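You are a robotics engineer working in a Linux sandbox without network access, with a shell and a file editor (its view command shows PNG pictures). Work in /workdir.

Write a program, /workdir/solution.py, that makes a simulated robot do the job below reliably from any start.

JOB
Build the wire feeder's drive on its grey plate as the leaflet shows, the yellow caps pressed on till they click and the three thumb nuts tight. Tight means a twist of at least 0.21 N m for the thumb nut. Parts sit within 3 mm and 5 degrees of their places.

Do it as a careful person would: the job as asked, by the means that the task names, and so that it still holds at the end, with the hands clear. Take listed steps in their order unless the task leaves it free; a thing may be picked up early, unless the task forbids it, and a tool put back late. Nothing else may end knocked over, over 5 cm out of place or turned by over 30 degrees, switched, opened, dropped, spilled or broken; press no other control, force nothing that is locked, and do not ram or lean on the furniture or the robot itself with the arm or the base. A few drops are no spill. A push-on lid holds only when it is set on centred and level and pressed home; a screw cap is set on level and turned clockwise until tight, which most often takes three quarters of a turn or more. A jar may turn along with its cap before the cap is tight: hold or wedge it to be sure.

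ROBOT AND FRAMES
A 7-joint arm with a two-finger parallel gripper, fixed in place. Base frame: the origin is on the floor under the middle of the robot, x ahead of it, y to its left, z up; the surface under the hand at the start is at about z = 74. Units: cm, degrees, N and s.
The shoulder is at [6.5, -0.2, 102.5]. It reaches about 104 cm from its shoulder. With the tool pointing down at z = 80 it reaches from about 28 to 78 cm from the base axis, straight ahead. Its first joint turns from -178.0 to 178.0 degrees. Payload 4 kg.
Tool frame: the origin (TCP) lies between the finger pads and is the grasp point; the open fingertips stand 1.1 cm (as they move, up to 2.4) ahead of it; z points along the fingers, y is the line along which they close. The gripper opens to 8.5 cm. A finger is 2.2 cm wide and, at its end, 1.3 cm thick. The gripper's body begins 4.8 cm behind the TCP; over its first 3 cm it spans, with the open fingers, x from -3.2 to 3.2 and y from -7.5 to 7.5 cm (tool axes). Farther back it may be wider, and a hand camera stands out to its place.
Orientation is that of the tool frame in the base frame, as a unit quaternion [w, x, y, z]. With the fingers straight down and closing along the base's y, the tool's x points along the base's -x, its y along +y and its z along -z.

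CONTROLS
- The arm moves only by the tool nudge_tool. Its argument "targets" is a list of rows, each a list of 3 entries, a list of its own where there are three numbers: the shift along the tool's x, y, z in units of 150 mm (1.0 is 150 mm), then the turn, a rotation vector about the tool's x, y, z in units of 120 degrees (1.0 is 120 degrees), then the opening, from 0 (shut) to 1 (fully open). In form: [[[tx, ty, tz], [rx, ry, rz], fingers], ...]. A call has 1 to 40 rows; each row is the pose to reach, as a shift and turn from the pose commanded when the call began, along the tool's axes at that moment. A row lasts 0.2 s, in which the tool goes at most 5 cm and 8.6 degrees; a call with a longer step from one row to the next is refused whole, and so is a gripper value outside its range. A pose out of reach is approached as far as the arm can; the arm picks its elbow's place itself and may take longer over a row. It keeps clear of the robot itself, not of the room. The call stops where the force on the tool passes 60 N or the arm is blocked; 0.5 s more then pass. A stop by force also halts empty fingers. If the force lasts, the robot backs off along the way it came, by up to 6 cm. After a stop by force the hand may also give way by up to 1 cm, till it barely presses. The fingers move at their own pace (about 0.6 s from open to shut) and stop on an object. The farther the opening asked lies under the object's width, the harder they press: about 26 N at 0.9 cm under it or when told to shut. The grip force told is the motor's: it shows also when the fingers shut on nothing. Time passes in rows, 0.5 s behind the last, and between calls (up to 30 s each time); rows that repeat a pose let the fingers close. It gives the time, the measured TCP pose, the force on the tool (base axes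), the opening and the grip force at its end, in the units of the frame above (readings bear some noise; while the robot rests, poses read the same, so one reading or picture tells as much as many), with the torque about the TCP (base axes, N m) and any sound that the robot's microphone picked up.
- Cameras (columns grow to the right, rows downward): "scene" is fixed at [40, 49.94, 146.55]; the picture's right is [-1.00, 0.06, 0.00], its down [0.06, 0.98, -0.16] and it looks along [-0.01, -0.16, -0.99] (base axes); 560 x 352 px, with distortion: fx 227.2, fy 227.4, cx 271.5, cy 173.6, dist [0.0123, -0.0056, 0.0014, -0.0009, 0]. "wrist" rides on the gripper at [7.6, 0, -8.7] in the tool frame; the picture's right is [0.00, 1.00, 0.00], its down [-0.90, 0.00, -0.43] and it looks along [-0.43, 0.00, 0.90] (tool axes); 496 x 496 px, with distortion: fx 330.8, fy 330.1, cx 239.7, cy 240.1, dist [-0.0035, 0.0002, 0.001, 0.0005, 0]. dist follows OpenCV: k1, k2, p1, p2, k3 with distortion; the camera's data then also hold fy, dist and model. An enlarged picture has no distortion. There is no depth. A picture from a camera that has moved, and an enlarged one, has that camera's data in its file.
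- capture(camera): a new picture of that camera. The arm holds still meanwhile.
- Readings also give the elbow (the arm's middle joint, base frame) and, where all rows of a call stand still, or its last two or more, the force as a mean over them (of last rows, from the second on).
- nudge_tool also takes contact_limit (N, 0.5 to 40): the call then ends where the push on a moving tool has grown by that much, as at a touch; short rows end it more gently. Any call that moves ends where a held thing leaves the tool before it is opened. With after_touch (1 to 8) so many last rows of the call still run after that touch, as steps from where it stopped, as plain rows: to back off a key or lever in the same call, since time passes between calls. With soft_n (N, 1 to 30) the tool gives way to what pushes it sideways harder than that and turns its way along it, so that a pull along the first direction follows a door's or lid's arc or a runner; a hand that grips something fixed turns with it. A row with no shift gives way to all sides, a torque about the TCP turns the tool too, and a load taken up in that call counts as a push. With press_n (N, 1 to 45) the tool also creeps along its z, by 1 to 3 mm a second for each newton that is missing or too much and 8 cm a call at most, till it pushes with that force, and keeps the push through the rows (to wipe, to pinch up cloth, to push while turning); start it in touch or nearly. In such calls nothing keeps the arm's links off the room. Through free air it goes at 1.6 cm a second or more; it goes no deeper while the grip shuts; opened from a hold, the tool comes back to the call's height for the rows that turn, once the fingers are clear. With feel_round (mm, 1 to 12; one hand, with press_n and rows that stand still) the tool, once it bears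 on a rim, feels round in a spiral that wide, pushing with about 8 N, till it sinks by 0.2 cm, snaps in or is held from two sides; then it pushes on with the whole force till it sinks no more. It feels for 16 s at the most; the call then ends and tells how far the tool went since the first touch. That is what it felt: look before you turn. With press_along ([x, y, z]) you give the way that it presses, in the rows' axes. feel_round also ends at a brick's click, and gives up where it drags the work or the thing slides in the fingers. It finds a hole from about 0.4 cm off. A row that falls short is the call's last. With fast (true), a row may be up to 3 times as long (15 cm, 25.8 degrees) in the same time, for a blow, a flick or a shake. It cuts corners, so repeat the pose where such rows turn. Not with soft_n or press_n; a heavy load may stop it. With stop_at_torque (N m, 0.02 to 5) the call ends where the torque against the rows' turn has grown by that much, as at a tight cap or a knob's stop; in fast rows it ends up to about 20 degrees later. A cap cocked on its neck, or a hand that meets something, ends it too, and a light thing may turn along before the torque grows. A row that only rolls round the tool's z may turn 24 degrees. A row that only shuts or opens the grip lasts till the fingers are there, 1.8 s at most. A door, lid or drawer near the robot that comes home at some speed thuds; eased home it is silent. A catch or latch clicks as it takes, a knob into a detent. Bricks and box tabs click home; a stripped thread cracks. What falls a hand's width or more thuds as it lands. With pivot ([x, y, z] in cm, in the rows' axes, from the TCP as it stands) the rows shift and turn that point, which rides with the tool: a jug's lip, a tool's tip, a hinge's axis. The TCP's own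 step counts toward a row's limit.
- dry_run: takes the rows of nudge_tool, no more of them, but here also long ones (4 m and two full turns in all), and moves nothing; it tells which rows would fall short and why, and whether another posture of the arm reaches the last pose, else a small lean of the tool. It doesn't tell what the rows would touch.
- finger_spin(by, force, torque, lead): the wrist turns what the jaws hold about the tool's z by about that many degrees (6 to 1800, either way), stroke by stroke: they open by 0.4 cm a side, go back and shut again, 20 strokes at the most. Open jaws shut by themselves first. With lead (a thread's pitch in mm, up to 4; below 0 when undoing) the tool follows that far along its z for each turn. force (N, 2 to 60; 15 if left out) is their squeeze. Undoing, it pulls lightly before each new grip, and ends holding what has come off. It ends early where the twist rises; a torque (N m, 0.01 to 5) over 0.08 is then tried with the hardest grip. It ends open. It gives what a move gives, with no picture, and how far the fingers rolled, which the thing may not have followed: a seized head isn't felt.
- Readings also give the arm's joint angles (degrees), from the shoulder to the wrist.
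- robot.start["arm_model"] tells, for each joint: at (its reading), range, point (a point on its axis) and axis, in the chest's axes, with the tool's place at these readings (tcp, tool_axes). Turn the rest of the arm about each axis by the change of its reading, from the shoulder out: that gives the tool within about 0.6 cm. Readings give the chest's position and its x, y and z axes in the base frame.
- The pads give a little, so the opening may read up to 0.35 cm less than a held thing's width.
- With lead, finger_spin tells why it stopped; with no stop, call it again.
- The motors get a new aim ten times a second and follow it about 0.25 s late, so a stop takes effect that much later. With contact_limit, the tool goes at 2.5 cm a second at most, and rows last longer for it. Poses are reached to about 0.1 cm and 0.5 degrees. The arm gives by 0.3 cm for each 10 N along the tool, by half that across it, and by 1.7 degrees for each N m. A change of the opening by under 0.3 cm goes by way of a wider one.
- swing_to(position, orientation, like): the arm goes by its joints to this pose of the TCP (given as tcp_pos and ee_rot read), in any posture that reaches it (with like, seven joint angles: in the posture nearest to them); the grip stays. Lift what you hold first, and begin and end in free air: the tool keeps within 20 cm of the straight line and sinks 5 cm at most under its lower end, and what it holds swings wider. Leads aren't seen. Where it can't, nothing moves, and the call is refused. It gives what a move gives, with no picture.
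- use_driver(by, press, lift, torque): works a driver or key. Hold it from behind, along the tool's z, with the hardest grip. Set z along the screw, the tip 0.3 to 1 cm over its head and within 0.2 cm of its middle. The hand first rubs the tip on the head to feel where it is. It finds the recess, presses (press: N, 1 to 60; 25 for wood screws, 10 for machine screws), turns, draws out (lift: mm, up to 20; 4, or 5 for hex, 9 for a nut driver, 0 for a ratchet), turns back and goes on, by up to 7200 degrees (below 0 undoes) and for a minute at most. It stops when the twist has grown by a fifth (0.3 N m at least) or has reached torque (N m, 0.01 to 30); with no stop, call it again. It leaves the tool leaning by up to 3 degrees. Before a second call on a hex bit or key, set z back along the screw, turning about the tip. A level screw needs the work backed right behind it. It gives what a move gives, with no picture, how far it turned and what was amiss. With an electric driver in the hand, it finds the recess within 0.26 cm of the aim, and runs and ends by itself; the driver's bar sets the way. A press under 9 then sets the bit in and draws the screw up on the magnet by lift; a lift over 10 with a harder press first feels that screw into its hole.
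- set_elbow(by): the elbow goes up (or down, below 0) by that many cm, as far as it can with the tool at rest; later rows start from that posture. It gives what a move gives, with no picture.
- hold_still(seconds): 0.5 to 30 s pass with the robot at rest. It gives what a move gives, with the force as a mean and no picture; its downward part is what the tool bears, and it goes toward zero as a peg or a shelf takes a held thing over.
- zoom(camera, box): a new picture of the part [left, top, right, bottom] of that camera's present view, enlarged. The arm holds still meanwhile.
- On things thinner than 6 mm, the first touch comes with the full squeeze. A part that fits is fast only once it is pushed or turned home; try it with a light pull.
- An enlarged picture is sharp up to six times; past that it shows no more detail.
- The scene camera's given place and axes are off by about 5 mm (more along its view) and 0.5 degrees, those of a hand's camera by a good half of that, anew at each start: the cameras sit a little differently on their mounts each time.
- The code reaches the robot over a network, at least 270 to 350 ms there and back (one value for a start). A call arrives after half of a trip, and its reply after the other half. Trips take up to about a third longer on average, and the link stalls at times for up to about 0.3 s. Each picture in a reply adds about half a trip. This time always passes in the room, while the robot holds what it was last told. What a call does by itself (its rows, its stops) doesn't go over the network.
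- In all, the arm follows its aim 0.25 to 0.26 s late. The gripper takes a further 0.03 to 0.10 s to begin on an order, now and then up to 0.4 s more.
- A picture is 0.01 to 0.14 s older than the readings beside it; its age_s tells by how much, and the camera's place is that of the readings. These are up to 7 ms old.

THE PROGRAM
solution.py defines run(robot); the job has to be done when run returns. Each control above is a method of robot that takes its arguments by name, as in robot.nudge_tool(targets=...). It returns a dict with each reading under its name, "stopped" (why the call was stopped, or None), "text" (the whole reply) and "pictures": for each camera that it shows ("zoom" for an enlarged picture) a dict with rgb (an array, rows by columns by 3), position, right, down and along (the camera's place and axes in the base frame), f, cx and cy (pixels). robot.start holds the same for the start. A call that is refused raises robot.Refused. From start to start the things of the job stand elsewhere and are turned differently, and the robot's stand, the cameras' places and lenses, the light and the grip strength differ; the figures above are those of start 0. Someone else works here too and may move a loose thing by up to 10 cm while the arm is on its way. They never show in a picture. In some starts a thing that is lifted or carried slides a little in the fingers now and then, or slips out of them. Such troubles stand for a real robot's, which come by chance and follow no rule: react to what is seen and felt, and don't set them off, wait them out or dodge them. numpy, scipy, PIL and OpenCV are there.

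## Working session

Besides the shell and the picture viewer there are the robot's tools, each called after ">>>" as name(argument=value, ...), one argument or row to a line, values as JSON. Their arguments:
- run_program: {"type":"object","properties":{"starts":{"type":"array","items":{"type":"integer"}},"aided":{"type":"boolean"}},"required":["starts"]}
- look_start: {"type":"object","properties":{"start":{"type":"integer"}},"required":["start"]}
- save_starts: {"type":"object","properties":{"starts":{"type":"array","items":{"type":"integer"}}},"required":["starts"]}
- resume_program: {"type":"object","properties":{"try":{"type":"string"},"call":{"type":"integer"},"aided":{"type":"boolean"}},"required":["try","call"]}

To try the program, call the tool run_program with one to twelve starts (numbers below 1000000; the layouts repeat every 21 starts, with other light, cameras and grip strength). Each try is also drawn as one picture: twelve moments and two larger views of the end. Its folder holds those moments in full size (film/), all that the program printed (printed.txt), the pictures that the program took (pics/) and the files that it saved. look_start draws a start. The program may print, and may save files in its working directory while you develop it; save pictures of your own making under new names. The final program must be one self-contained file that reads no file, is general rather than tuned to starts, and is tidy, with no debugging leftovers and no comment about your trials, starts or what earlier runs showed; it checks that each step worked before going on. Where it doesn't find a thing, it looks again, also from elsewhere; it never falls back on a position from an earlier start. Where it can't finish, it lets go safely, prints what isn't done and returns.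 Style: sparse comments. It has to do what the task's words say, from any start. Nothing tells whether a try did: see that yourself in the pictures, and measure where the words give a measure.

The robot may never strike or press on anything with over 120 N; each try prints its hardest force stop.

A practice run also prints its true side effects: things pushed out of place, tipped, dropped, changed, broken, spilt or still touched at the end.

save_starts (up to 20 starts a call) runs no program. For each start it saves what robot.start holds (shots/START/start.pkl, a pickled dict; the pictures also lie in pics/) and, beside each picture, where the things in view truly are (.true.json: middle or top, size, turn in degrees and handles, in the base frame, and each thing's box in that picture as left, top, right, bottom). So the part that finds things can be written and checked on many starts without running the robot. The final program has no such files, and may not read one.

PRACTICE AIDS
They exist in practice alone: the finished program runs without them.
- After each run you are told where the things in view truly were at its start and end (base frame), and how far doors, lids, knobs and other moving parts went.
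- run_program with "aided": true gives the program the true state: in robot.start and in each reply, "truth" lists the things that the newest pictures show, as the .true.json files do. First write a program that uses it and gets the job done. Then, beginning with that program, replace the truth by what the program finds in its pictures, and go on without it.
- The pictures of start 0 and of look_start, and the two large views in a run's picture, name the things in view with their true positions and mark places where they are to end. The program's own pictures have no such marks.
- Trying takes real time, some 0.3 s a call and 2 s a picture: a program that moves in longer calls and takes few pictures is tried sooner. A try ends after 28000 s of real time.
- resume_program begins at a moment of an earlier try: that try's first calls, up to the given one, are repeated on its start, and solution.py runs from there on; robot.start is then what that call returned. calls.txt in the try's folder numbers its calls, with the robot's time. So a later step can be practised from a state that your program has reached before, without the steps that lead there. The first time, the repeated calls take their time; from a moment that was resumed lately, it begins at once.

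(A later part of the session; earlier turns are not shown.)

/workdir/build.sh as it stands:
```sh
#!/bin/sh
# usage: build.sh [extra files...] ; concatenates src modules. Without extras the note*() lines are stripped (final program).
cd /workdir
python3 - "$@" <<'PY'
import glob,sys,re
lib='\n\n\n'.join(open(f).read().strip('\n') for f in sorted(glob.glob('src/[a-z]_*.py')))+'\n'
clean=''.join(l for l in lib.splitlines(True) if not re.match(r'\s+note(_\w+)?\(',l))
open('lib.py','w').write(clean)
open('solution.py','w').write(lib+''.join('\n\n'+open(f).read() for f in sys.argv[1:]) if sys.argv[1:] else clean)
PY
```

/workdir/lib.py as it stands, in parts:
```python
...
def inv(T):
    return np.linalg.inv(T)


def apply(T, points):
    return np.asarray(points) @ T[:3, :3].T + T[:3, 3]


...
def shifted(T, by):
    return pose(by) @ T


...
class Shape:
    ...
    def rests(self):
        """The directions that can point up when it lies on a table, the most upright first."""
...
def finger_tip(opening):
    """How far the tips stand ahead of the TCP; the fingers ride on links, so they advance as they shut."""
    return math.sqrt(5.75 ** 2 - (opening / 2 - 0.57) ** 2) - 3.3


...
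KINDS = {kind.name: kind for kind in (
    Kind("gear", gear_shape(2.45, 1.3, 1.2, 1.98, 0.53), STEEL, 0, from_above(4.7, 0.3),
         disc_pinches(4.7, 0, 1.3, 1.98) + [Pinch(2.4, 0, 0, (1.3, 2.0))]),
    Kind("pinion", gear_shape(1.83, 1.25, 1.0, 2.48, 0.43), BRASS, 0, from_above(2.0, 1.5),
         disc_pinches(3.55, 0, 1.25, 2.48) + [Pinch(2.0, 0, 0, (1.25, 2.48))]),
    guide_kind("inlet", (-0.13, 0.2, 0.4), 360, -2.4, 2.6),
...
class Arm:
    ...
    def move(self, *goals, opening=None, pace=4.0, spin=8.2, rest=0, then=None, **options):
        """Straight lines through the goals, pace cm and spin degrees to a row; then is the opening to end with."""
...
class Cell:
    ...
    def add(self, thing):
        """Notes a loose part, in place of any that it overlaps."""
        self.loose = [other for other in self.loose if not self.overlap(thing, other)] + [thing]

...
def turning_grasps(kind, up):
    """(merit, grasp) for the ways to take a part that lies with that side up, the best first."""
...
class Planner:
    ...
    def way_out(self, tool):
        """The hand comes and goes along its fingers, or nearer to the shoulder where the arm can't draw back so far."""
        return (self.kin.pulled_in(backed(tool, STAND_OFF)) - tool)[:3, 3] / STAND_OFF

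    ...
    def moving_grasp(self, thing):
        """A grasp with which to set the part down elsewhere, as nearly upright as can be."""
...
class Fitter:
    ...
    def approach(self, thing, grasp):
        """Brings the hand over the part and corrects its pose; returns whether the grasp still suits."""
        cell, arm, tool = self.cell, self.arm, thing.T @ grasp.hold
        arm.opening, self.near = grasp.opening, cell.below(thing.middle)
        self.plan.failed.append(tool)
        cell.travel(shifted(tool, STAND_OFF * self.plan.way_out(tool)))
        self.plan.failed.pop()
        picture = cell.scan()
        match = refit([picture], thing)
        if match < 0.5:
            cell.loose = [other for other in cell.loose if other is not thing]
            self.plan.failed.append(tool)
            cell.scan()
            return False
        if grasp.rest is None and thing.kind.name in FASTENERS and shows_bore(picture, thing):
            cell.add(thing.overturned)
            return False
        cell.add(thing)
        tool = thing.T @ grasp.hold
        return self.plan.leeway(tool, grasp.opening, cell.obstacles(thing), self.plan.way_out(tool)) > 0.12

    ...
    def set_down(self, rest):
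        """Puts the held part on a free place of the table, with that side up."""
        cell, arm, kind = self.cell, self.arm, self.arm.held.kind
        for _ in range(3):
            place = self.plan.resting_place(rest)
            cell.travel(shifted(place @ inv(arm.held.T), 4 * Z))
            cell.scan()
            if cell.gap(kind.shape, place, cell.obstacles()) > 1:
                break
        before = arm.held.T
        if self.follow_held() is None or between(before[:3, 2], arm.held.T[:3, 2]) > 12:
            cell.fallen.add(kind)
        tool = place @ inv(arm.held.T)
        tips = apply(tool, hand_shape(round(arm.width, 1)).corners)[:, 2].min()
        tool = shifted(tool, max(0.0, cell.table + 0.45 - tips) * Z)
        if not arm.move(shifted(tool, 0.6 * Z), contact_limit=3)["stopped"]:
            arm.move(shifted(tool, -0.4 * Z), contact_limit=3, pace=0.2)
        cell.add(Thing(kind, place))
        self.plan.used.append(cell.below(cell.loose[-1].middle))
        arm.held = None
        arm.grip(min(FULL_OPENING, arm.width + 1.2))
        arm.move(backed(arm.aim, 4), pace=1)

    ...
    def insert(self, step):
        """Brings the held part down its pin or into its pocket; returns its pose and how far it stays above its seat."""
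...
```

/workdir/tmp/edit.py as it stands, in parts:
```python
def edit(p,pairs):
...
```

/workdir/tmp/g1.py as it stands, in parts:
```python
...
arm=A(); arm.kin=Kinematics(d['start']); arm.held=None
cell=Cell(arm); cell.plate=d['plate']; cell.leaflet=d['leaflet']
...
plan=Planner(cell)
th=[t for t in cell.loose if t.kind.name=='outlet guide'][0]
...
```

```bash
cd /workdir; for s in 0 3; do echo "#### $s"; grep -v '^   ' runs/039_start$s/debug.txt | sed -n '/STEP cap/,/STEP nut/p' | grep -v -E '^(off|short|slant|first|placed)' | cut -c1-170; done
```

```text
#### 0
=== STEP cap 1468.8
grasp cap [53.042 29.003 74.043] 0 None 1.9 3.5 [31.647 55.259 76.83   0.     0.    -1.647]
close look [ 0.045  0.049 -0.   ] [0. 0. 0.] 0.94
width 1.89 1.9
=== STEP cap 1518.7
grasp cap [59.776 17.489 74.043] 0 None 1.9 3.5 [18.006 56.546 76.83   0.     0.    -3.006]
close look [-0.039  0.06  -0.   ] [ 0.  0. -0.] 0.92
width 1.86 1.9
TESTDROP 596 cap [40.373 48.734 78.659] 3.8 by nut [42.088 47.6   75.108]
DROPPED test drop [-4.343 16.663 -0.397]
ON PLATE None None
examine 605 [33.802 51.024 74.043] ('cap', 178)
grasp lever [37.824 51.88  74.063] 0 [0. 0. 1.] 1.8 3.4 [ 58.596  60.706  77.103   0.001   0.    -42.325]
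close look [-0.058 -0.143 -0.   ] [-0.    0.    1.96] 0.89
width 1.75 1.8
set down [-23.953   6.124  -6.98 ] [0. 0. 1.]
grasp cap [33.751 51.096 75.569] 178 [ 0.195 -0.981  0.019] 1.9 3.5 [ 59.979  58.881  76.933  26.829  13.455 -63.659]
close look [ 0.291  0.202 -0.   ] [ 0.093  0.838 -0.102] 0.17
ON PLATE None None
examine 632 [26.176 50.615 74.043] ('lever', 0)
examine 633 [34.002 50.208 74.043] ('cap', 0)
grasp cap [33.564 49.955 74.043] 0 [0. 0. 1.] 1.9 3.5 [ 60.941  57.623  76.73   -0.     -0.    -15.941]
close look [-0.06  0.03  0.  ] [-0.  0. -0.] 0.94
width 1.85 1.9
set down [-26.   0.  -7.] [0. 0. 1.]
DROPPED the cap slipped out of the fingers [-25.093   8.582   1.027]
ON PLATE None None
examine 651 [33.239 64.608 74.043] ('cap', 87)
grasp cap [33.655 64.034 74.979] 87 [0.195 0.981 0.019] 1.6 2.3 [ 68.202  69.757  77.208 -36.545 -15.827 -71.823]
close look [0.008 0.092 0.098] [ 0.287 -0.04  -0.835] 0.77
width 1.44 1.6
DROPPED the cap slipped out of the fingers [-21.715  22.291  -3.048]
ON PLATE None None
examine 667 [33.513 64.72  74.043] ('cap', 116)
grasp cap [33.839 64.43  75.457] 116 [ 0.  0. -1.] 1.9 3.5 [ 66.738  68.943  76.997  -2.369 -50.259   8.292]
close look [-0.028  0.089  0.074] [ 0.309 -2.623 -0.018] 0.86
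width 1.94 1.9
set down [-26.     0.    -5.38] [ 0.  0. -1.]
SLID [-0.064  0.01  -0.006] 0.34 1.0 free [-0.132 -0.005  0.112] [-0.971 -3.038  0.002] 0.5
grasp cap [13.224 52.111 75.661] 180 [-0.195  0.981  0.019] 1.9 3.5 [ 80.818  53.824  77.025  20.731  21.685 -43.712]
close look [-0.114  0.202 -0.231] [-1.718  0.216  0.994] 0.89
width 1.87 1.9
set down [-26.585  -0.56   -6.088] [-0.195  0.981  0.019]
SLID [-0.122  0.021  0.001] 0.28 1.0 free [-0.358  0.049  0.397] [1.236 4.781 0.002] 0.47
grasp cap [12.414 52.129 74.953] 89 [0. 0. 1.] 1.9 3.5 [ 80.92   52.605  77.015  30.276   0.788 -81.059]
close look [-0.663  0.062 -0.272] [-1.01  -3.118 -1.738] 0.93
width 1.88 1.9
set down [-29.  -3.  -7.] [0. 0. 1.]
SLID [-0.255 -0.001 -0.005] 0.67 1.0 free [-0.022  0.021  0.255] [-0.243 17.374  0.024] 0.68
grasp cap [ 8.981 52.11  74.04 ] 0 None 1.9 3.5 [86.725 52.185 76.827  0.    -0.     0.   ]
close look [-0.006 -0.053 -0.   ] [-0.  0.  0.] 0.94
width 1.87 1.9
=== STEP lever 2016.1
grasp lever [19.297 54.98  74.063] 0 None 1.8 3.4 [  76.011   56.448   77.803   -0.       0.    -105.411]
close look [-0.057  0.058 -0.   ] [ 0.    -0.    -0.474] 0.86
width 1.77 1.8
TESTDROP 750 lever [43.282 49.937 78.942] 3.8 by nut [42.088 47.6   75.108]
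DROPPED test drop [-6.732 20.653  0.462]
ON PLATE None None
examine 759 [48.614 50.545 74.043] ('lever', 0)
grasp lever [44.704 56.534 74.063] 0 [0. 0. 1.] 2.2 3.8 [48.965 65.549 77.188 -0.     0.    72.486]
close look [-0.045  0.065 -0.   ] [-0.     0.     0.225] 0.9
width 2.21 2.2
set down [18.012 15.419 -6.981] [0. 0. 1.]
grasp lever [55.256 31.909 74.068] 0 None 1.8 3.4 [  32.618   58.439   77.809   -0.       0.    -127.421]
close look [ 0.104 -0.165 -0.   ] [ 0.    -0.     0.017] 0.85
width 1.74 1.8
=== STEP lever 2190.3
grasp lever [66.234 33.127 74.063] 0 [0. 0. 1.] 0.7 2.3 [27.752 65.46  77.209 -0.    -0.    21.078]
close look [ 0.042  0.029 -0.   ] [-0.    0.    0.11] 0.91
width 0.67 0.7
set down [35.796  7.109 -6.981] [0. 0. 1.]
TESTDROP 808 lever [24.288 58.305 79.041] 3.9 by nut [22.037 59.429 75.108]
DROPPED test drop [-23.005  12.675  -0.075]
ON PLATE None None
examine 817 [24.527 57.102 74.043] ('lever', 91)
grasp lever [22.742 64.066 74.958] 91 [0.999 0.037 0.   ] 2.2 3.8 [71.769 58.798 76.91   0.989  0.471 21.808]
examine 821 [23.657 65.897 74.043] ('nut', 0)
close look [-0.028 -0.37  -0.559] [-1.068  3.323  0.686] 0.69
width 2.2 2.2
set down [-27.096   2.777  -6.11 ] [0.999 0.037 0.   ]
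SLID [ 0.019 -0.022 -0.003] 0.45 1.0 free [ 0.137  0.042 -0.807] [-0.164  2.324 -0.123] 0.6
grasp lever [14.411 54.851 74.931] 90 [ 0. -1.  0.] 2.2 3.8 [ 76.112  52.027  76.858 -28.883  27.432  46.476]
close look [-0.212 -0.032 -0.436] [-3.914  4.058  2.171] 0.76
width 2.21 2.2
set down [-22.835  -1.91    1.8  ] [ 0. -1.  0.]
DROPPED the lever slipped out of the fingers [-23.286  -0.159  -0.521]
ON PLATE None None
examine 852 [23.853 47.701 74.043] ('lever', 96)
examine 853 [23.933 64.913 74.043] ('nut', 0)
grasp lever [29.188 51.935 75.006] 96 [-0.999  0.037  0.   ] 0.7 2.3 [ 69.035  54.275  76.932 -19.82    8.17  -22.207]
close look [-0.016  0.136 -0.172] [-3.726 -1.948  0.084] 0.77
width 0.69 0.7
set down [-24.01    5.136  -6.11 ] [-0.999  0.037  0.   ]
DROPPED the lever slipped out of the fingers [-16.672   7.652  -3.124]
ON PLATE None None
examine 871 [23.573 47.436 74.043] ('lever', 85)
grasp lever [27.611 53.3   74.891] 85 [0.999 0.037 0.   ] 0.7 2.3 [ 68.995  54.13   77.037 -18.808   7.759 -23.124]
close look [-0.022  0.075 -0.055] [-0.136 -0.261 -0.66 ] 0.83
width 0.7 0.7
set down [-22.987   3.188  -6.11 ] [0.999 0.037 0.   ]
SLID [ 0.045  0.008 -0.003] 0.61 1.0 free [0.011 0.037 0.048] [1.36  1.511 0.774] 0.73
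grasp lever [17.609 52.236 74.932] 90 [ 0. -1.  0.] 0.7 2.3 [ 75.237  54.471  76.448 -59.778   2.596 -92.487]
close look [ 0.068 -0.08  -0.096] [ 0.398 -1.697 -0.979] 0.86
width 0.67 0.7
set down [-21.925   2.766   1.8  ] [ 0. -1.  0.]
SLID [ 0.153 -0.006 -0.   ] 0.82 1.0 free [-0.424 -0.005  0.511] [ 0.015  5.833 -0.126] 0.88
grasp lever [18.059 51.186 82.842] 90 [0. 0. 1.] 0.7 2.3 [ 78.672  54.388  80.362 -20.808  21.611  43.916]
close look [-0.172 -0.048 -0.074] [-2.097 -1.533 -3.711] 0.95
width 1.4 0.7
DROPPED the fingers missed the lever [-26.565   3.422   2.648]
ON PLATE None None
examine 922 [17.497 50.93  74.043] ('lever', 89)
grasp lever [16.712 53.013 82.921] 89 [0. 0. 1.] 1.8 3.4 [ 75.813  51.975  84.093  31.914 -24.1    51.116]
close look [-0.019 -0.086 -0.261] [-0.637  2.68  -0.512] 0.9
width 1.81 1.8
set down [-23.372  -2.067  -6.979] [0. 0. 1.]
SLID [ 0.007  0.002 -0.015] 0.66 1.0 free [ 0.138  0.003 -0.117] [-0.043  5.123  0.203] 0.75
grasp lever [13.622 48.792 74.061] 0 None 1.8 3.4 [  80.669   49.275   77.802   -0.       0.    -104.144]
close look [ 0.162 -0.006 -0.   ] [ 0.    -0.    -0.482] 0.92
width 1.76 1.8
=== STEP nut 2774.2
#### 3
=== STEP cap 1616.2
grasp cap [45.536  1.818 74.067] 0 None 1.9 3.5 [ 2.634 39.588 76.855  0.    -0.    -2.634]
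close look [ 0.033  0.039 -0.   ] [0. 0. 0.] 0.87
width 1.87 1.9
TESTDROP 629 cap [53.306 32.439 79.716] 4.8 by nut [55.144 34.245 75.132]
DROPPED test drop [-13.792  14.133   0.627]
ON PLATE None None
examine 638 [53.052 32.143 74.067] ('cap', 0)
grasp cap [53.21  32.289 74.067] 0 None 1.9 3.5 [34.366 57.204 76.855  0.    -0.    10.634]
close look [-0.059  0.003 -0.   ] [-0.  0. -0.] 0.9
width 1.89 1.9
=== STEP cap 1743.7
grasp cap [ 86.824 -18.791  74.067] 0 [0. 0. 1.] 1.9 3.5 [-13.079  82.675  77.011  -1.006 -29.983  -1.921]
close look [ 0.045  0.021 -0.   ] [0. 0. 0.] 1.0
width 1.87 1.9
set down [26. -3. -7.] [0. 0. 1.]
grasp cap [69.076 -8.008 74.068] 0 None 1.9 3.5 [-7.234 63.592 76.856  0.    -0.     0.   ]
close look [ 0.002  0.046 -0.   ] [ 0.  0. -0.] 0.93
width 1.9 1.9
=== STEP lever 1828.6
grasp lever [63.084 21.151 74.087] 0 [0. 0. 1.] 2.2 3.8 [ 28.683  61.74   76.958 -19.718   3.343  80.379]
close look [0.067 0.204 0.   ] [ 0.049 -0.     0.134] 0.91
width 2.2 2.2
set down [-23.092   8.046  -6.978] [0. 0. 1.]
TESTDROP 709 lever [74.263  7.927 80.526] 5.3 by lever [75.17  11.29  75.187]
DROPPED test drop [14.746 15.363  1.105]
ON PLATE None None
examine 718 [71.024 10.183 74.067] ('lever', 90)
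examine 719 [72.933  9.775 74.067] None
grasp lever [72.7    3.933 74.938] 90 [ 0. -1.  0.] 2.2 3.8 [  8.202  65.491  77.244  41.977  -1.082 -68.681]
close look [ 0.016  0.07  -0.263] [ 0.267  2.542 -0.873] 0.89
width 2.36 2.2
set down [24.045 -0.343  1.8  ] [ 0. -1.  0.]
grasp lever [69.57  -4.749 82.869] 90 [0. 0. 1.] 1.8 3.4 [ -2.118  62.4    84.399 -26.314 -14.408 118.703]
close look [ 0.034 -0.12  -0.207] [ 1.222 -2.264  2.087] 0.97
width 1.79 1.8
set down [22.614 -5.968 -6.979] [0. 0. 1.]
SLID [-0.076 -0.002  0.008] 0.81 1.0 free [-0.125 -0.002  0.094] [0.165 0.302 0.028] 0.81
grasp lever [64.583 -7.71  74.088] 0 None 1.8 3.4 [ -7.118  59.003  77.828   0.      0.    103.46 ]
close look [ 0.002  0.061 -0.   ] [-0.    -0.    -0.162] 0.95
width 1.77 1.8
=== STEP lever 2105.2
grasp lever [75.764 15.2   74.087] 0 [0. 0. 1.] 2.2 3.8 [ 7.269 69.355 77.213  0.     0.    74.088]
close look [-0.085  0.029 -0.   ] [-0.     0.     0.644] 0.91
width 2.2 2.2
set down [-20.139  14.731  -6.981] [0. 0. 1.]
grasp lever [49.01  37.165 74.091] 0 None 1.8 3.4 [ 41.144  56.607  77.831   0.      0.    127.5  ]
close look [-0.095  0.092 -0.   ] [ 0.    -0.    -0.333] 0.95
width 1.77 1.8
DROPPED the lever slipped out of the fingers [-2.169 16.417  4.106]
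ON PLATE None None
examine 810 [58.551 32.552 74.067] ('lever', 17)
examine 811 [52.455 35.48  74.067] None
examine 812 [58.379 33.561 74.067] ('nut', 0)
grasp lever [60.084 30.897 77.03 ] 17 [0. 0. 1.] 2.2 3.8 [ 35.877  59.044  78.217 -18.646  -7.172 -66.2  ]
close look [-0.175  0.12  -0.354] [1.012 1.293 0.103] 0.96
width 2.22 2.2
set down [-26.459  15.031  -6.982] [0. 0. 1.]
SLID [0.06  0.062 0.01 ] 0.74 1.0 free [-0.163  0.055  0.674] [-0.189 -4.271  0.393] 0.85
grasp lever [44.756 41.848 74.09 ] 0 None 1.8 3.4 [ 47.509  56.801  77.831   0.      0.    127.491]
close look [ 0.024  0.084 -0.   ] [ 0.   -0.   -0.09] 0.97
width 1.77 1.8
DROPPED the lever slipped out of the fingers [-13.858  18.524   1.926]
ON PLATE None None
examine 848 [45.975 40.661 74.067] ('lever', 0)
grasp lever [52.613 39.692 74.087] 0 None 1.8 3.4 [ 40.729  61.02   77.828   0.001   0.001 121.706]
close look [-0.04   0.051 -0.   ] [ 0.    -0.     0.087] 0.94
width 1.78 1.8
SLID [-0.068  0.018  0.018] 0.88 0.91 free [-0.069  0.001  0.121] [-0.058  0.83  -0.018] 0.94
=== STEP nut 2427.8
```

```bash
cd /workdir; cat runs/03[137]_*/printed.txt | grep -i -E 'setback|short|stopped' | sed 's/[0-9.]*$//' | sort | uniq -c | sort -rn; echo; for f in runs/03[137]_*/printed.txt; do echo "$(basename $(dirname $f)): $(grep -o 'the [a-z ]* slipped' $f | sed 's/the //; s/ slipped//' | tr '\n' ',')"; done
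```

```text
     14 Setback: the fingers missed the cap
      9 Setback: the fingers missed the gear
      8 Setback: the gear slipped out of the fingers
      7 Setback: the pressure roll slipped out of the fingers
      4 Setback: the nut slipped out of the fingers
      4 Setback: the arm didn't get there
      3 Setback: the fingers missed the drive roll
      3 Setback: the drive roll slipped out of the fingers
      3 Setback: the bridge slipped out of the fingers
      2 Setback: the lever slipped out of the fingers
      2 Setback: the fingers missed the pinion
      2 Setback: the cap slipped out of the fingers
      1 Stopped: the fingers missed the cap. Not fitted: cap, cap, lever, lever, nut, nut, nut
      1 Stopped: no lever was found. Not fitted: lever, nut, nut, nut
      1 Setback: the pinion slipped out of the fingers
      1 Setback: the inlet guide slipped out of the fingers
      1 Setback: the fingers missed the red arm
      1 Setback: the fingers missed the pressure roll
      1 Setback: the fingers missed the bridge
      1 Setback: the centre guide slipped out of the fingers

031_start20: 
031_start43: gear,bridge,
031_start46: 
031_start48: 
031_start49: gear,gear,gear,drive roll,pressure roll,nut,
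031_start51: 
031_start53: 
031_start58: 
031_start60: 
031_start62: gear,gear,
031_start63: nut,
031_start64: drive roll,
033_start105010: 
033_start126012: pressure roll,pressure roll,
033_start147013: 
033_start168014: 
033_start189015: 
033_start210017: 
033_start21002: 
033_start231019: inlet guide,
033_start42003: 
033_start63005: pressure roll,
033_start84008: pinion,drive roll,cap,
037_start300301: 
037_start310812: 
037_start321313: 
037_start331814: gear,
037_start342300: 
037_start352803: 
037_start363305: centre guide,pressure roll,cap,
037_start373807: 
037_start384309: gear,pressure roll,nut,nut,
037_start394816: lever,
037_start405318: bridge,bridge,pressure roll,lever,
037_start415820: 
```

```bash
cd /workdir; for f in runs/03[137]_*/printed.txt; do n=$(grep -c missed $f); [ $n -gt 0 ] && echo "$(basename $(dirname $f)): $(grep Setback $f | sed 's/Setback: the //; s/ out of the fingers//; s/fingers //' | tr '\n' ' ')"; done
```

```text
031_start43: missed the gear. gear slipped. bridge slipped. arm didn't get there. 
031_start48: missed the pressure roll. 
031_start58: missed the gear. 
031_start60: missed the gear. 
031_start64: missed the drive roll. drive roll slipped. 
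033_start105010: missed the pinion. 
033_start126012: pressure roll slipped. arm didn't get there. arm didn't get there. pressure roll slipped. missed the cap. 
033_start147013: missed the gear. arm didn't get there. 
033_start168014: missed the gear. 
033_start189015: missed the drive roll. 
033_start210017: missed the bridge. 
033_start21002: missed the gear. 
033_start84008: pinion slipped. drive roll slipped. missed the red arm. cap slipped. 
037_start300301: missed the gear. 
037_start321313: missed the cap. 
037_start342300: missed the gear. 
037_start352803: missed the gear. 
037_start363305: centre guide slipped. pressure roll slipped. cap slipped. missed the cap. missed the cap. missed the cap. missed the cap. missed the cap. missed the cap. missed the cap. missed the cap. missed the cap. missed the cap. missed the cap. missed the cap. 
037_start394816: missed the pinion. lever slipped. 
037_start415820: missed the drive roll. 
```

```bash
cd /workdir; cat > tmp/e2.py <<'E'
import sys; sys.path.insert(0,'tmp')
from edit import edit
edit('h_job.py',[
("        if match < 0.5:\n            cell.loose =","        if match < (0.65 if grasp.rest is None and thing.kind in cell.fallen else 0.5):\n            cell.loose ="),
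('''        if not arm.move(shifted(tool, 0.6 * Z), contact_limit=3)["stopped"]:
            arm.move(''','''        if arm.move(shifted(tool, 0.6 * Z), contact_limit=3)["stopped"]:
            cell.fallen.add(kind)
        else:
            arm.move('''),
])
E
python3 tmp/e2.py; ./build.sh; python3 tmp/lint.py
cat > tmp/g2.py <<'E'
import sys,pickle,importlib; sys.path[:0]=['/workdir','/workdir/tmp']
import lib, lib_v7, numpy as np
for name in lib.KINDS:
    out=[]
    for M in (lib_v7,lib):
        k=M.KINDS[name]
        out.append([len(M.turning_grasps(k,tuple(np.round(u,2)))) for u in k.shape.rests[:4]])
    print(name,out,flush=True)
E
OMP_NUM_THREADS=1 python3 tmp/g2.py; sed -i 's/for r in rows\[:15\].*//; s/^for r in \[r for.*//' tmp/g1.py; cat >> tmp/g1.py <<'E'
g=plan.moving_grasp(th); print(g); tool=th.T@g.hold; print(plan.way_out(tool), tool[:3,2])
E
python3 tmp/g1.py | tail -8
```

```text
1935 lines; longest 133
gear [[1134, 450, 450, 453], [1133, 450, 450, 453]]
pinion [[1646, 452, 451, 452], [1645, 452, 451, 452]]
inlet guide [[192, 155, 167, 138], [187, 155, 162, 138]]
centre guide [[192, 167, 167, 132], [192, 167, 167, 132]]
outlet guide [[192, 158, 167, 133], [192, 158, 167, 133]]
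drive roll [[1080, 372, 380, 372], [1080, 372, 380, 372]]
red arm [[1238, 552, 308, 397], [1223, 547, 307, 395]]
blue arm [[1237, 549, 311, 394], [1224, 545, 310, 392]]
bridge [[156, 173, 173, 201], [156, 173, 173, 201]]
pressure roll [[1080, 346, 346, 346], [1080, 346, 346, 346]]
cap [[840, 164, 164, 164], [840, 164, 164, 164]]
lever [[1195, 423, 420, 1980], [1181, 423, 420, 1926]]
nut [[1080, 298, 291, 291], [1080, 298, 291, 291]]
(np.False_, True, True, np.False_, np.True_, False) 2
73.51282945665824
reachable
Grasp(width=5.35, hold=array([[-0.  , -1.  , -0.  ,  0.07],
       [ 0.08, -0.  ,  1.  , -1.87],
       [-1.  ,  0.  ,  0.08,  2.31],
       [ 0.  ,  0.  ,  0.  ,  1.  ]]), opening=6.949999999999999, rest=array([ 0., -1.,  0.]))
[-0.03 -0.1   0.98] [-0.15 -0.11 -0.98]
```

```bash
cd /workdir; cat > tmp/g3.py <<'E'
import sys; sys.path[:0]=['/workdir','/workdir/tmp']
import lib, lib_v7, numpy as np
for M in (lib_v7,lib):
    k=M.KINDS['inlet guide']; worst=[]
    cone=np.array([(-x,s*(0.4+0.5*(x-1.4)),3) for x in np.arange(1.4,2.41,0.05) for s in (-1,1)])
    for u in k.shape.rests:
        for m,g in M.turning_grasps(k,tuple(np.round(u,2))):
            if g.width!=1.56: continue
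            p=M.apply(M.inv(g.hold),cone); tip=M.finger_tip(1.56)
            under=(abs(p[:,0])<1.1)&(p[:,2]<tip)
            worst.append(abs(p[under,1]).max(initial=0))
    print(len(worst),np.sort(worst)[-12:].round(2))
E
python3 tmp/g3.py; ./build.sh tmp/dbg.py tmp/stress2.py; sed -n 1p tmp/stress2.py
```

```text
382 [0.9 0.9 0.9 0.9 0.9 0.9 0.9 0.9 0.9 0.9 0.9 0.9]
372 [0.78 0.78 0.78 0.78 0.78 0.78 0.78 0.78 0.8  0.8  0.8  0.8 ]
RATE = 0.5
```

>>> run_program(
  starts=[5,10,9,11,16,20],
  aided=true,
)

```text
start 5: the program ran to its end; ended at 2397 s after 982 calls; force stops 0; side effects: none; picture: runs/040_start5/film.png
truly, at the start (base frame, cm): brass pinion middle [32.5, 48.7, 75.3], turned -141.0 degrees; drive gear middle [16.3, 57.2, 75.0], turned 26.0 degrees; grooved drive roll middle [23.0, 48.1, 75.0], turned -112.0 degrees; drive gear middle [6.3, 56.0, 75.0], turned -57.0 degrees; grooved drive roll middle [44.8, 64.8, 75.0], turned 174.0 degrees; inlet guide middle [65.3, 38.1, 76.0], turned -107.0 degrees; centre guide middle [47.2, 71.6, 76.0], turned -63.0 degrees; outlet guide middle [29.1, 43.5, 76.0], turned 109.0 degrees; pressure arm middle [36.9, 24.5, 76.5], turned -10.0 degrees; pressure roll middle [63.3, 7.8, 75.0], turned -50.0 degrees; tension lever middle [85.3, 27.9, 75.1], turned 144.0 degrees; pressure arm middle [69.5, 27.7, 76.5], turned 132.0 degrees; pressure roll middle [73.4, -1.5, 75.0], turned -65.0 degrees; tension lever middle [59.6, 17.8, 75.1], turned -132.0 degrees; pivot bridge middle [73.8, 8.9, 74.5], turned 97.0 degrees; retaining cap middle [76.1, 17.8, 74.8], turned -45.0 degrees
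truly, at the end (base frame, cm): brass pinion middle [43.3, 31.2, 82.3], turned 114.0 degrees; drive gear middle [41.5, 35.1, 82.0], turned -69.0 degrees; grooved drive roll middle [41.5, 35.1, 84.0], turned -48.0 degrees; drive gear middle [47.1, 29.5, 82.0], turned 115.0 degrees; grooved drive roll middle [47.2, 29.4, 84.0], turned -116.0 degrees; inlet guide middle [40.0, 39.5, 83.0], turned -45.0 degrees; centre guide middle [45.8, 33.7, 83.0], turned -45.0 degrees; outlet guide middle [51.7, 27.8, 83.0], turned -45.0 degrees; pressure arm middle [44.8, 40.3, 83.5], turned -45.0 degrees; pressure roll middle [44.2, 37.9, 84.0], turned -20.0 degrees; tension lever middle [56.7, 32.3, 82.1], turned -45.0 degrees; pressure arm middle [52.3, 32.7, 83.5], turned -45.0 degrees; pressure roll middle [49.9, 32.2, 84.0], turned -20.0 degrees; tension lever middle [44.4, 44.7, 82.1], turned -45.0 degrees; pivot bridge middle [50.1, 38.1, 83.3], turned 135.0 degrees; retaining cap middle [49.9, 32.2, 85.8], turned -25.0 degrees
Setback: test drop.
Setback: test drop.
Setback: test drop.
Setback: the fingers missed the outlet guide.
Setback: test drop.
Setback: the fingers missed the cap.
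Setback: test drop.
A thumb nut is tight at 0.34 N m.
A thumb nut is tight at 0.32 N m.
A thumb nut is tight at 0.31 N m.
The drive is built: all parts are seated, both caps have clicked and the three nuts are tight.

start 10: the program ran to its end; ended at 2116 s after 822 calls; force stops 0; side effects: none; picture: runs/040_start10/film.png
truly, at the start (base frame, cm): brass pinion middle [70.8, 4.0, 75.3], turned 102.0 degrees; drive gear middle [65.0, 19.8, 75.0], turned -94.0 degrees; grooved drive roll middle [63.0, 32.1, 75.0], turned 58.0 degrees; drive gear middle [46.9, 36.4, 75.0], turned 1.0 degrees; grooved drive roll middle [55.8, 18.5, 75.0], turned 125.0 degrees; inlet guide middle [65.9, 39.0, 76.0], turned 83.0 degrees; centre guide middle [60.2, 44.0, 76.0], turned 96.0 degrees; outlet guide middle [46.8, 13.9, 76.0], turned 131.0 degrees; pressure arm middle [53.5, -23.3, 76.5], turned -103.0 degrees; pressure roll middle [56.1, -14.1, 75.0], turned 97.0 degrees; tension lever middle [47.8, -0.3, 75.1], turned 179.0 degrees; pressure arm middle [61.3, -36.9, 76.5], turned 7.0 degrees; pressure roll middle [74.1, -6.1, 75.0], turned 22.0 degrees; tension lever middle [46.2, -21.3, 75.1], turned -177.0 degrees; pivot bridge middle [71.2, -13.5, 74.5], turned 33.0 degrees; retaining cap middle [68.6, -20.8, 74.8], turned 10.0 degrees
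truly, at the end (base frame, cm): brass pinion middle [52.6, 1.5, 82.3], turned 113.0 degrees; drive gear middle [54.1, 5.5, 82.0], turned -66.0 degrees; grooved drive roll middle [54.1, -2.5, 84.0], turned 117.0 degrees; drive gear middle [54.1, -2.5, 82.0], turned -119.0 degrees; grooved drive roll middle [54.2, 5.5, 84.0], turned -26.0 degrees; inlet guide middle [56.2, 9.7, 83.0], turned -89.0 degrees; centre guide middle [56.2, 1.5, 83.0], turned -90.0 degrees; outlet guide middle [56.2, -6.9, 83.0], turned -90.0 degrees; pressure arm middle [60.1, 6.9, 83.5], turned -90.0 degrees; pressure roll middle [58.0, 5.6, 84.0], turned 172.0 degrees; tension lever middle [63.0, -7.3, 82.1], turned 90.0 degrees; pressure arm middle [60.1, -3.8, 83.5], turned -90.0 degrees; pressure roll middle [58.0, -2.4, 84.0], turned 21.0 degrees; tension lever middle [62.9, 10.3, 82.1], turned -90.0 degrees; pivot bridge middle [62.4, 1.5, 83.3], turned 90.0 degrees; retaining cap middle [58.1, 5.5, 85.8], turned 29.0 degrees
Setback: test drop.
Setback: the drive roll slipped out of the fingers.
Setback: test drop.
Setback: test drop.
Setback: test drop.
A thumb nut is tight at 0.32 N m.
A thumb nut is tight at 0.36 N m.
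A thumb nut is tight at 0.36 N m.
The drive is built: all parts are seated, both caps have clicked and the three nuts are tight.

start 9: the program ran to its end; ended at 3204 s after 1240 calls; force stops 0; side effects: none; picture: runs/040_start9/film.png
truly, at the start (base frame, cm): brass pinion middle [29.2, 45.6, 75.3], turned 108.0 degrees; drive gear middle [33.5, 57.1, 75.0], turned 150.0 degrees; grooved drive roll middle [52.8, 50.4, 75.0], turned 100.0 degrees; drive gear middle [25.3, 54.6, 75.0], turned 52.0 degrees; grooved drive roll middle [30.5, 66.6, 75.0], turned 76.0 degrees; inlet guide middle [33.9, 84.0, 76.0], turned 40.0 degrees; centre guide middle [4.8, 61.8, 76.0], turned -160.0 degrees; outlet guide middle [13.5, 68.9, 76.0], turned -22.0 degrees; pressure arm middle [63.5, 21.0, 76.5], turned -49.0 degrees; pressure roll middle [56.6, 14.3, 75.0], turned 31.0 degrees; tension lever middle [49.7, 17.1, 75.1], turned -64.0 degrees; pressure arm middle [73.4, 3.0, 76.5], turned -40.0 degrees; pressure roll middle [79.5, 40.5, 75.0], turned 33.0 degrees; tension lever middle [62.9, 39.0, 75.1], turned 19.0 degrees; pivot bridge middle [56.4, 29.7, 74.5], turned -140.0 degrees; retaining cap middle [37.3, 30.4, 74.8], turned 13.0 degrees
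truly, at the end (base frame, cm): brass pinion middle [39.7, 34.7, 82.3], turned -66.0 degrees; drive gear middle [43.6, 33.0, 82.0], turned 111.0 degrees; grooved drive roll middle [43.6, 33.0, 84.0], turned -154.0 degrees; drive gear middle [38.0, 38.7, 82.0], turned 93.0 degrees; grooved drive roll middle [37.9, 38.6, 84.0], turned -44.0 degrees; inlet guide middle [36.4, 43.1, 83.0], turned -45.0 degrees; centre guide middle [42.2, 37.2, 83.0], turned -45.0 degrees; outlet guide middle [48.2, 31.3, 83.0], turned -45.0 degrees; pressure arm middle [41.3, 43.8, 83.5], turned -45.0 degrees; pressure roll middle [40.7, 41.4, 84.0], turned -2.0 degrees; tension lever middle [53.2, 35.8, 82.1], turned -45.0 degrees; pressure arm middle [48.9, 36.3, 83.5], turned -45.0 degrees; pressure roll middle [46.5, 35.8, 84.0], turned 91.0 degrees; tension lever middle [40.7, 48.2, 82.1], turned -45.0 degrees; pivot bridge middle [46.6, 41.6, 83.3], turned 136.0 degrees; retaining cap middle [40.7, 41.4, 85.8], turned 17.0 degrees
Setback: test drop.
Setback: test drop.
Setback: test drop.
Setback: test drop.
Setback: test drop.
Setback: test drop.
Setback: test drop.
Setback: test drop.
Setback: the fingers missed the cap.
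Setback: test drop.
Setback: test drop.
A thumb nut is tight at 0.32 N m.
Setback: test drop.
A thumb nut is tight at 0.32 N m.
A thumb nut is tight at 0.34 N m.
The drive is built: all parts are seated, both caps have clicked and the three nuts are tight.

start 11: the program ran to its end; ended at 1715 s after 718 calls; force stops 0; side effects: none; picture: runs/040_start11/film.png
truly, at the start (base frame, cm): brass pinion middle [20.1, 38.7, 75.3], turned -60.0 degrees; drive gear middle [32.6, 21.6, 75.0], turned 69.0 degrees; grooved drive roll middle [1.8, 59.5, 75.0], turned 176.0 degrees; drive gear middle [18.7, 74.5, 75.0], turned -152.0 degrees; grooved drive roll middle [11.3, 46.3, 75.0], turned -45.0 degrees; inlet guide middle [28.6, 44.3, 76.0], turned 10.0 degrees; centre guide middle [27.2, 50.8, 76.0], turned 22.0 degrees; outlet guide middle [29.2, 58.8, 76.0], turned -83.0 degrees; pressure arm middle [78.9, 3.4, 76.5], turned 87.0 degrees; pressure roll middle [51.4, 41.5, 75.0], turned -113.0 degrees; tension lever middle [58.1, 28.0, 75.1], turned -158.0 degrees; pressure arm middle [63.7, -2.5, 76.5], turned -45.0 degrees; pressure roll middle [58.2, 38.0, 75.0], turned 78.0 degrees; tension lever middle [52.5, 10.7, 75.1], turned -109.0 degrees; pivot bridge middle [70.1, 15.6, 74.5], turned 97.0 degrees; retaining cap middle [59.7, 13.6, 74.8], turned 2.0 degrees
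truly, at the end (base frame, cm): brass pinion middle [36.2, 31.2, 82.3], turned -149.0 degrees; drive gear middle [34.4, 35.1, 82.0], turned 173.0 degrees; grooved drive roll middle [40.1, 29.5, 84.0], turned -144.0 degrees; drive gear middle [40.0, 29.5, 82.0], turned 109.0 degrees; grooved drive roll middle [34.4, 35.1, 84.0], turned -19.0 degrees; inlet guide middle [32.9, 39.5, 83.0], turned -45.0 degrees; centre guide middle [38.7, 33.7, 83.0], turned 135.0 degrees; outlet guide middle [44.6, 27.8, 83.0], turned -45.0 degrees; pressure arm middle [37.7, 40.3, 83.5], turned -45.0 degrees; pressure roll middle [49.4, 37.1, 75.0], turned -11.0 degrees; tension lever middle [58.1, 28.0, 75.1], turned -158.0 degrees; pressure arm middle [45.3, 32.8, 83.5], turned -45.0 degrees; pressure roll middle [37.2, 37.8, 84.0], turned 92.0 degrees; tension lever middle [52.5, 10.7, 75.1], turned -109.0 degrees; pivot bridge middle [43.1, 38.0, 83.3], turned 135.0 degrees; retaining cap middle [59.7, 13.6, 74.8], turned 2.0 degrees
Setback: test drop.
Setback: test drop.
Setback: test drop.
Setback: test drop.
Setback: test drop.
Stopped: no pressure roll was found. Not fitted: pressure roll, cap, cap, lever, lever, nut, nut, nut.

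start 16: the program ran to its end; ended at 4060 s after 1445 calls; force stops 0; side effects: none; picture: runs/040_start16/film.png
truly, at the start (base frame, cm): brass pinion middle [22.8, 33.0, 75.3], turned -144.0 degrees; drive gear middle [37.8, 81.9, 75.0], turned -141.0 degrees; grooved drive roll middle [4.6, 75.2, 75.0], turned -46.0 degrees; drive gear middle [10.3, 59.9, 75.0], turned -164.0 degrees; grooved drive roll middle [19.4, 64.1, 75.0], turned 166.0 degrees; inlet guide middle [30.2, 51.0, 76.0], turned -118.0 degrees; centre guide middle [-3.7, 61.4, 76.0], turned -6.0 degrees; outlet guide middle [20.6, 47.7, 76.0], turned -123.0 degrees; pressure arm middle [50.4, 22.7, 76.5], turned 122.0 degrees; pressure roll middle [63.7, 4.3, 75.0], turned 125.0 degrees; tension lever middle [80.6, 26.8, 75.1], turned 168.0 degrees; pressure arm middle [49.0, 9.2, 76.5], turned -54.0 degrees; pressure roll middle [67.7, 17.5, 75.0], turned -9.0 degrees; tension lever middle [61.8, 30.0, 75.1], turned 98.0 degrees; pivot bridge middle [55.9, 35.5, 74.5], turned -122.0 degrees; retaining cap middle [71.5, 34.2, 74.8], turned 164.0 degrees
truly, at the end (base frame, cm): brass pinion middle [32.6, 34.7, 82.3], turned -153.0 degrees; drive gear middle [36.5, 33.0, 82.0], turned -107.0 degrees; grooved drive roll middle [36.5, 33.0, 84.0], turned -113.0 degrees; drive gear middle [30.8, 38.6, 82.0], turned -139.0 degrees; grooved drive roll middle [30.8, 38.7, 84.0], turned 46.0 degrees; inlet guide middle [29.3, 43.0, 83.0], turned -45.0 degrees; centre guide middle [35.1, 37.3, 83.0], turned 135.0 degrees; outlet guide middle [41.1, 31.3, 83.0], turned -45.0 degrees; pressure arm middle [34.1, 43.9, 83.5], turned -45.0 degrees; pressure roll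 middle [39.2, 35.7, 84.0], turned 30.0 degrees; tension lever middle [46.2, 35.8, 82.1], turned -45.0 degrees; pressure arm middle [41.7, 36.2, 83.5], turned -45.0 degrees; pressure roll middle [33.6, 41.4, 84.0], turned 8.0 degrees; tension lever middle [33.7, 48.2, 82.1], turned -45.0 degrees; pivot bridge middle [39.6, 41.7, 83.3], turned -45.0 degrees; retaining cap middle [39.3, 35.7, 85.8], turned -36.0 degrees
Setback: the gear slipped out of the fingers.
Setback: the gear slipped out of the fingers.
Setback: test drop.
Setback: test drop.
Setback: test drop.
Setback: the fingers missed the centre guide.
Setback: the centre guide isn't seen in its place.
Setback: the drive roll slipped out of the fingers.
Setback: the drive roll slipped out of the fingers.
Setback: the drive roll slipped out of the fingers.
Setback: test drop.
Setback: test drop.
Setback: test drop.
Setback: test drop.
Setback: the cap slipped out of the fingers.
Setback: test drop.
A thumb nut is tight at 0.33 N m.
A thumb nut is tight at 0.42 N m.
A thumb nut is tight at 0.33 N m.
The drive is built: all parts are seated, both caps have clicked and the three nuts are tight.

start 20: the program ran to its end; ended at 2762 s after 1077 calls; force stops 0; side effects: none; picture: runs/040_start20/film.png
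truly, at the start (base frame, cm): brass pinion middle [51.9, 0.0, 75.3], turned 132.0 degrees; drive gear middle [63.7, -22.9, 75.0], turned -75.0 degrees; grooved drive roll middle [63.1, 10.8, 75.0], turned 26.0 degrees; drive gear middle [77.1, -16.7, 75.0], turned -77.0 degrees; grooved drive roll middle [68.6, -10.3, 75.0], turned 172.0 degrees; inlet guide middle [55.2, -37.8, 76.0], turned 173.0 degrees; centre guide middle [56.0, -10.1, 76.0], turned -106.0 degrees; outlet guide middle [74.9, -5.2, 76.0], turned -89.0 degrees; pressure arm middle [39.3, -72.2, 76.5], turned 146.0 degrees; pressure roll middle [9.0, -41.1, 75.0], turned -20.0 degrees; tension lever middle [16.2, -49.0, 75.1], turned 166.0 degrees; pressure arm middle [-1.2, -57.4, 76.5], turned -83.0 degrees; pressure roll middle [31.9, -51.3, 75.0], turned -70.0 degrees; tension lever middle [22.4, -37.0, 75.1], turned 148.0 degrees; pivot bridge middle [28.5, -42.2, 74.5], turned -152.0 degrees; retaining cap middle [34.2, -16.0, 74.8], turned 161.0 degrees
truly, at the end (base frame, cm): brass pinion middle [38.3, -22.0, 82.3], turned 177.0 degrees; drive gear middle [42.1, -20.2, 82.0], turned -27.0 degrees; grooved drive roll middle [36.5, -25.9, 84.0], turned 19.0 degrees; drive gear middle [36.5, -25.9, 82.0], turned -37.0 degrees; grooved drive roll middle [42.2, -20.3, 84.0], turned -60.0 degrees; inlet guide middle [46.6, -18.8, 83.0], turned -135.0 degrees; centre guide middle [40.8, -24.6, 83.0], turned 45.0 degrees; outlet guide middle [34.9, -30.4, 83.0], turned -135.0 degrees; pressure arm middle [47.4, -23.5, 83.5], turned -135.0 degrees; pressure roll middle [39.3, -28.7, 84.0], turned 26.0 degrees; tension lever middle [39.4, -35.5, 82.1], turned -135.0 degrees; pressure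 arm middle [39.8, -31.2, 83.5], turned -135.0 degrees; pressure roll middle [45.0, -23.0, 84.0], turned -55.0 degrees; tension lever middle [51.8, -23.1, 82.1], turned -135.0 degrees; pivot bridge middle [45.2, -28.9, 83.3], turned 45.0 degrees; retaining cap middle [45.0, -23.0, 85.8], turned -160.0 degrees
Setback: test drop.
Setback: test drop.
Setback: test drop.
Setback: test drop.
Setback: test drop.
Setback: test drop.
Setback: test drop.
Setback: test drop.
Setback: test drop.
A thumb nut is tight at 0.39 N m.
A thumb nut is tight at 0.31 N m.
A thumb nut is tight at 0.31 N m.
The drive is built: all parts are seated, both caps have clicked and the three nuts are tight.
```

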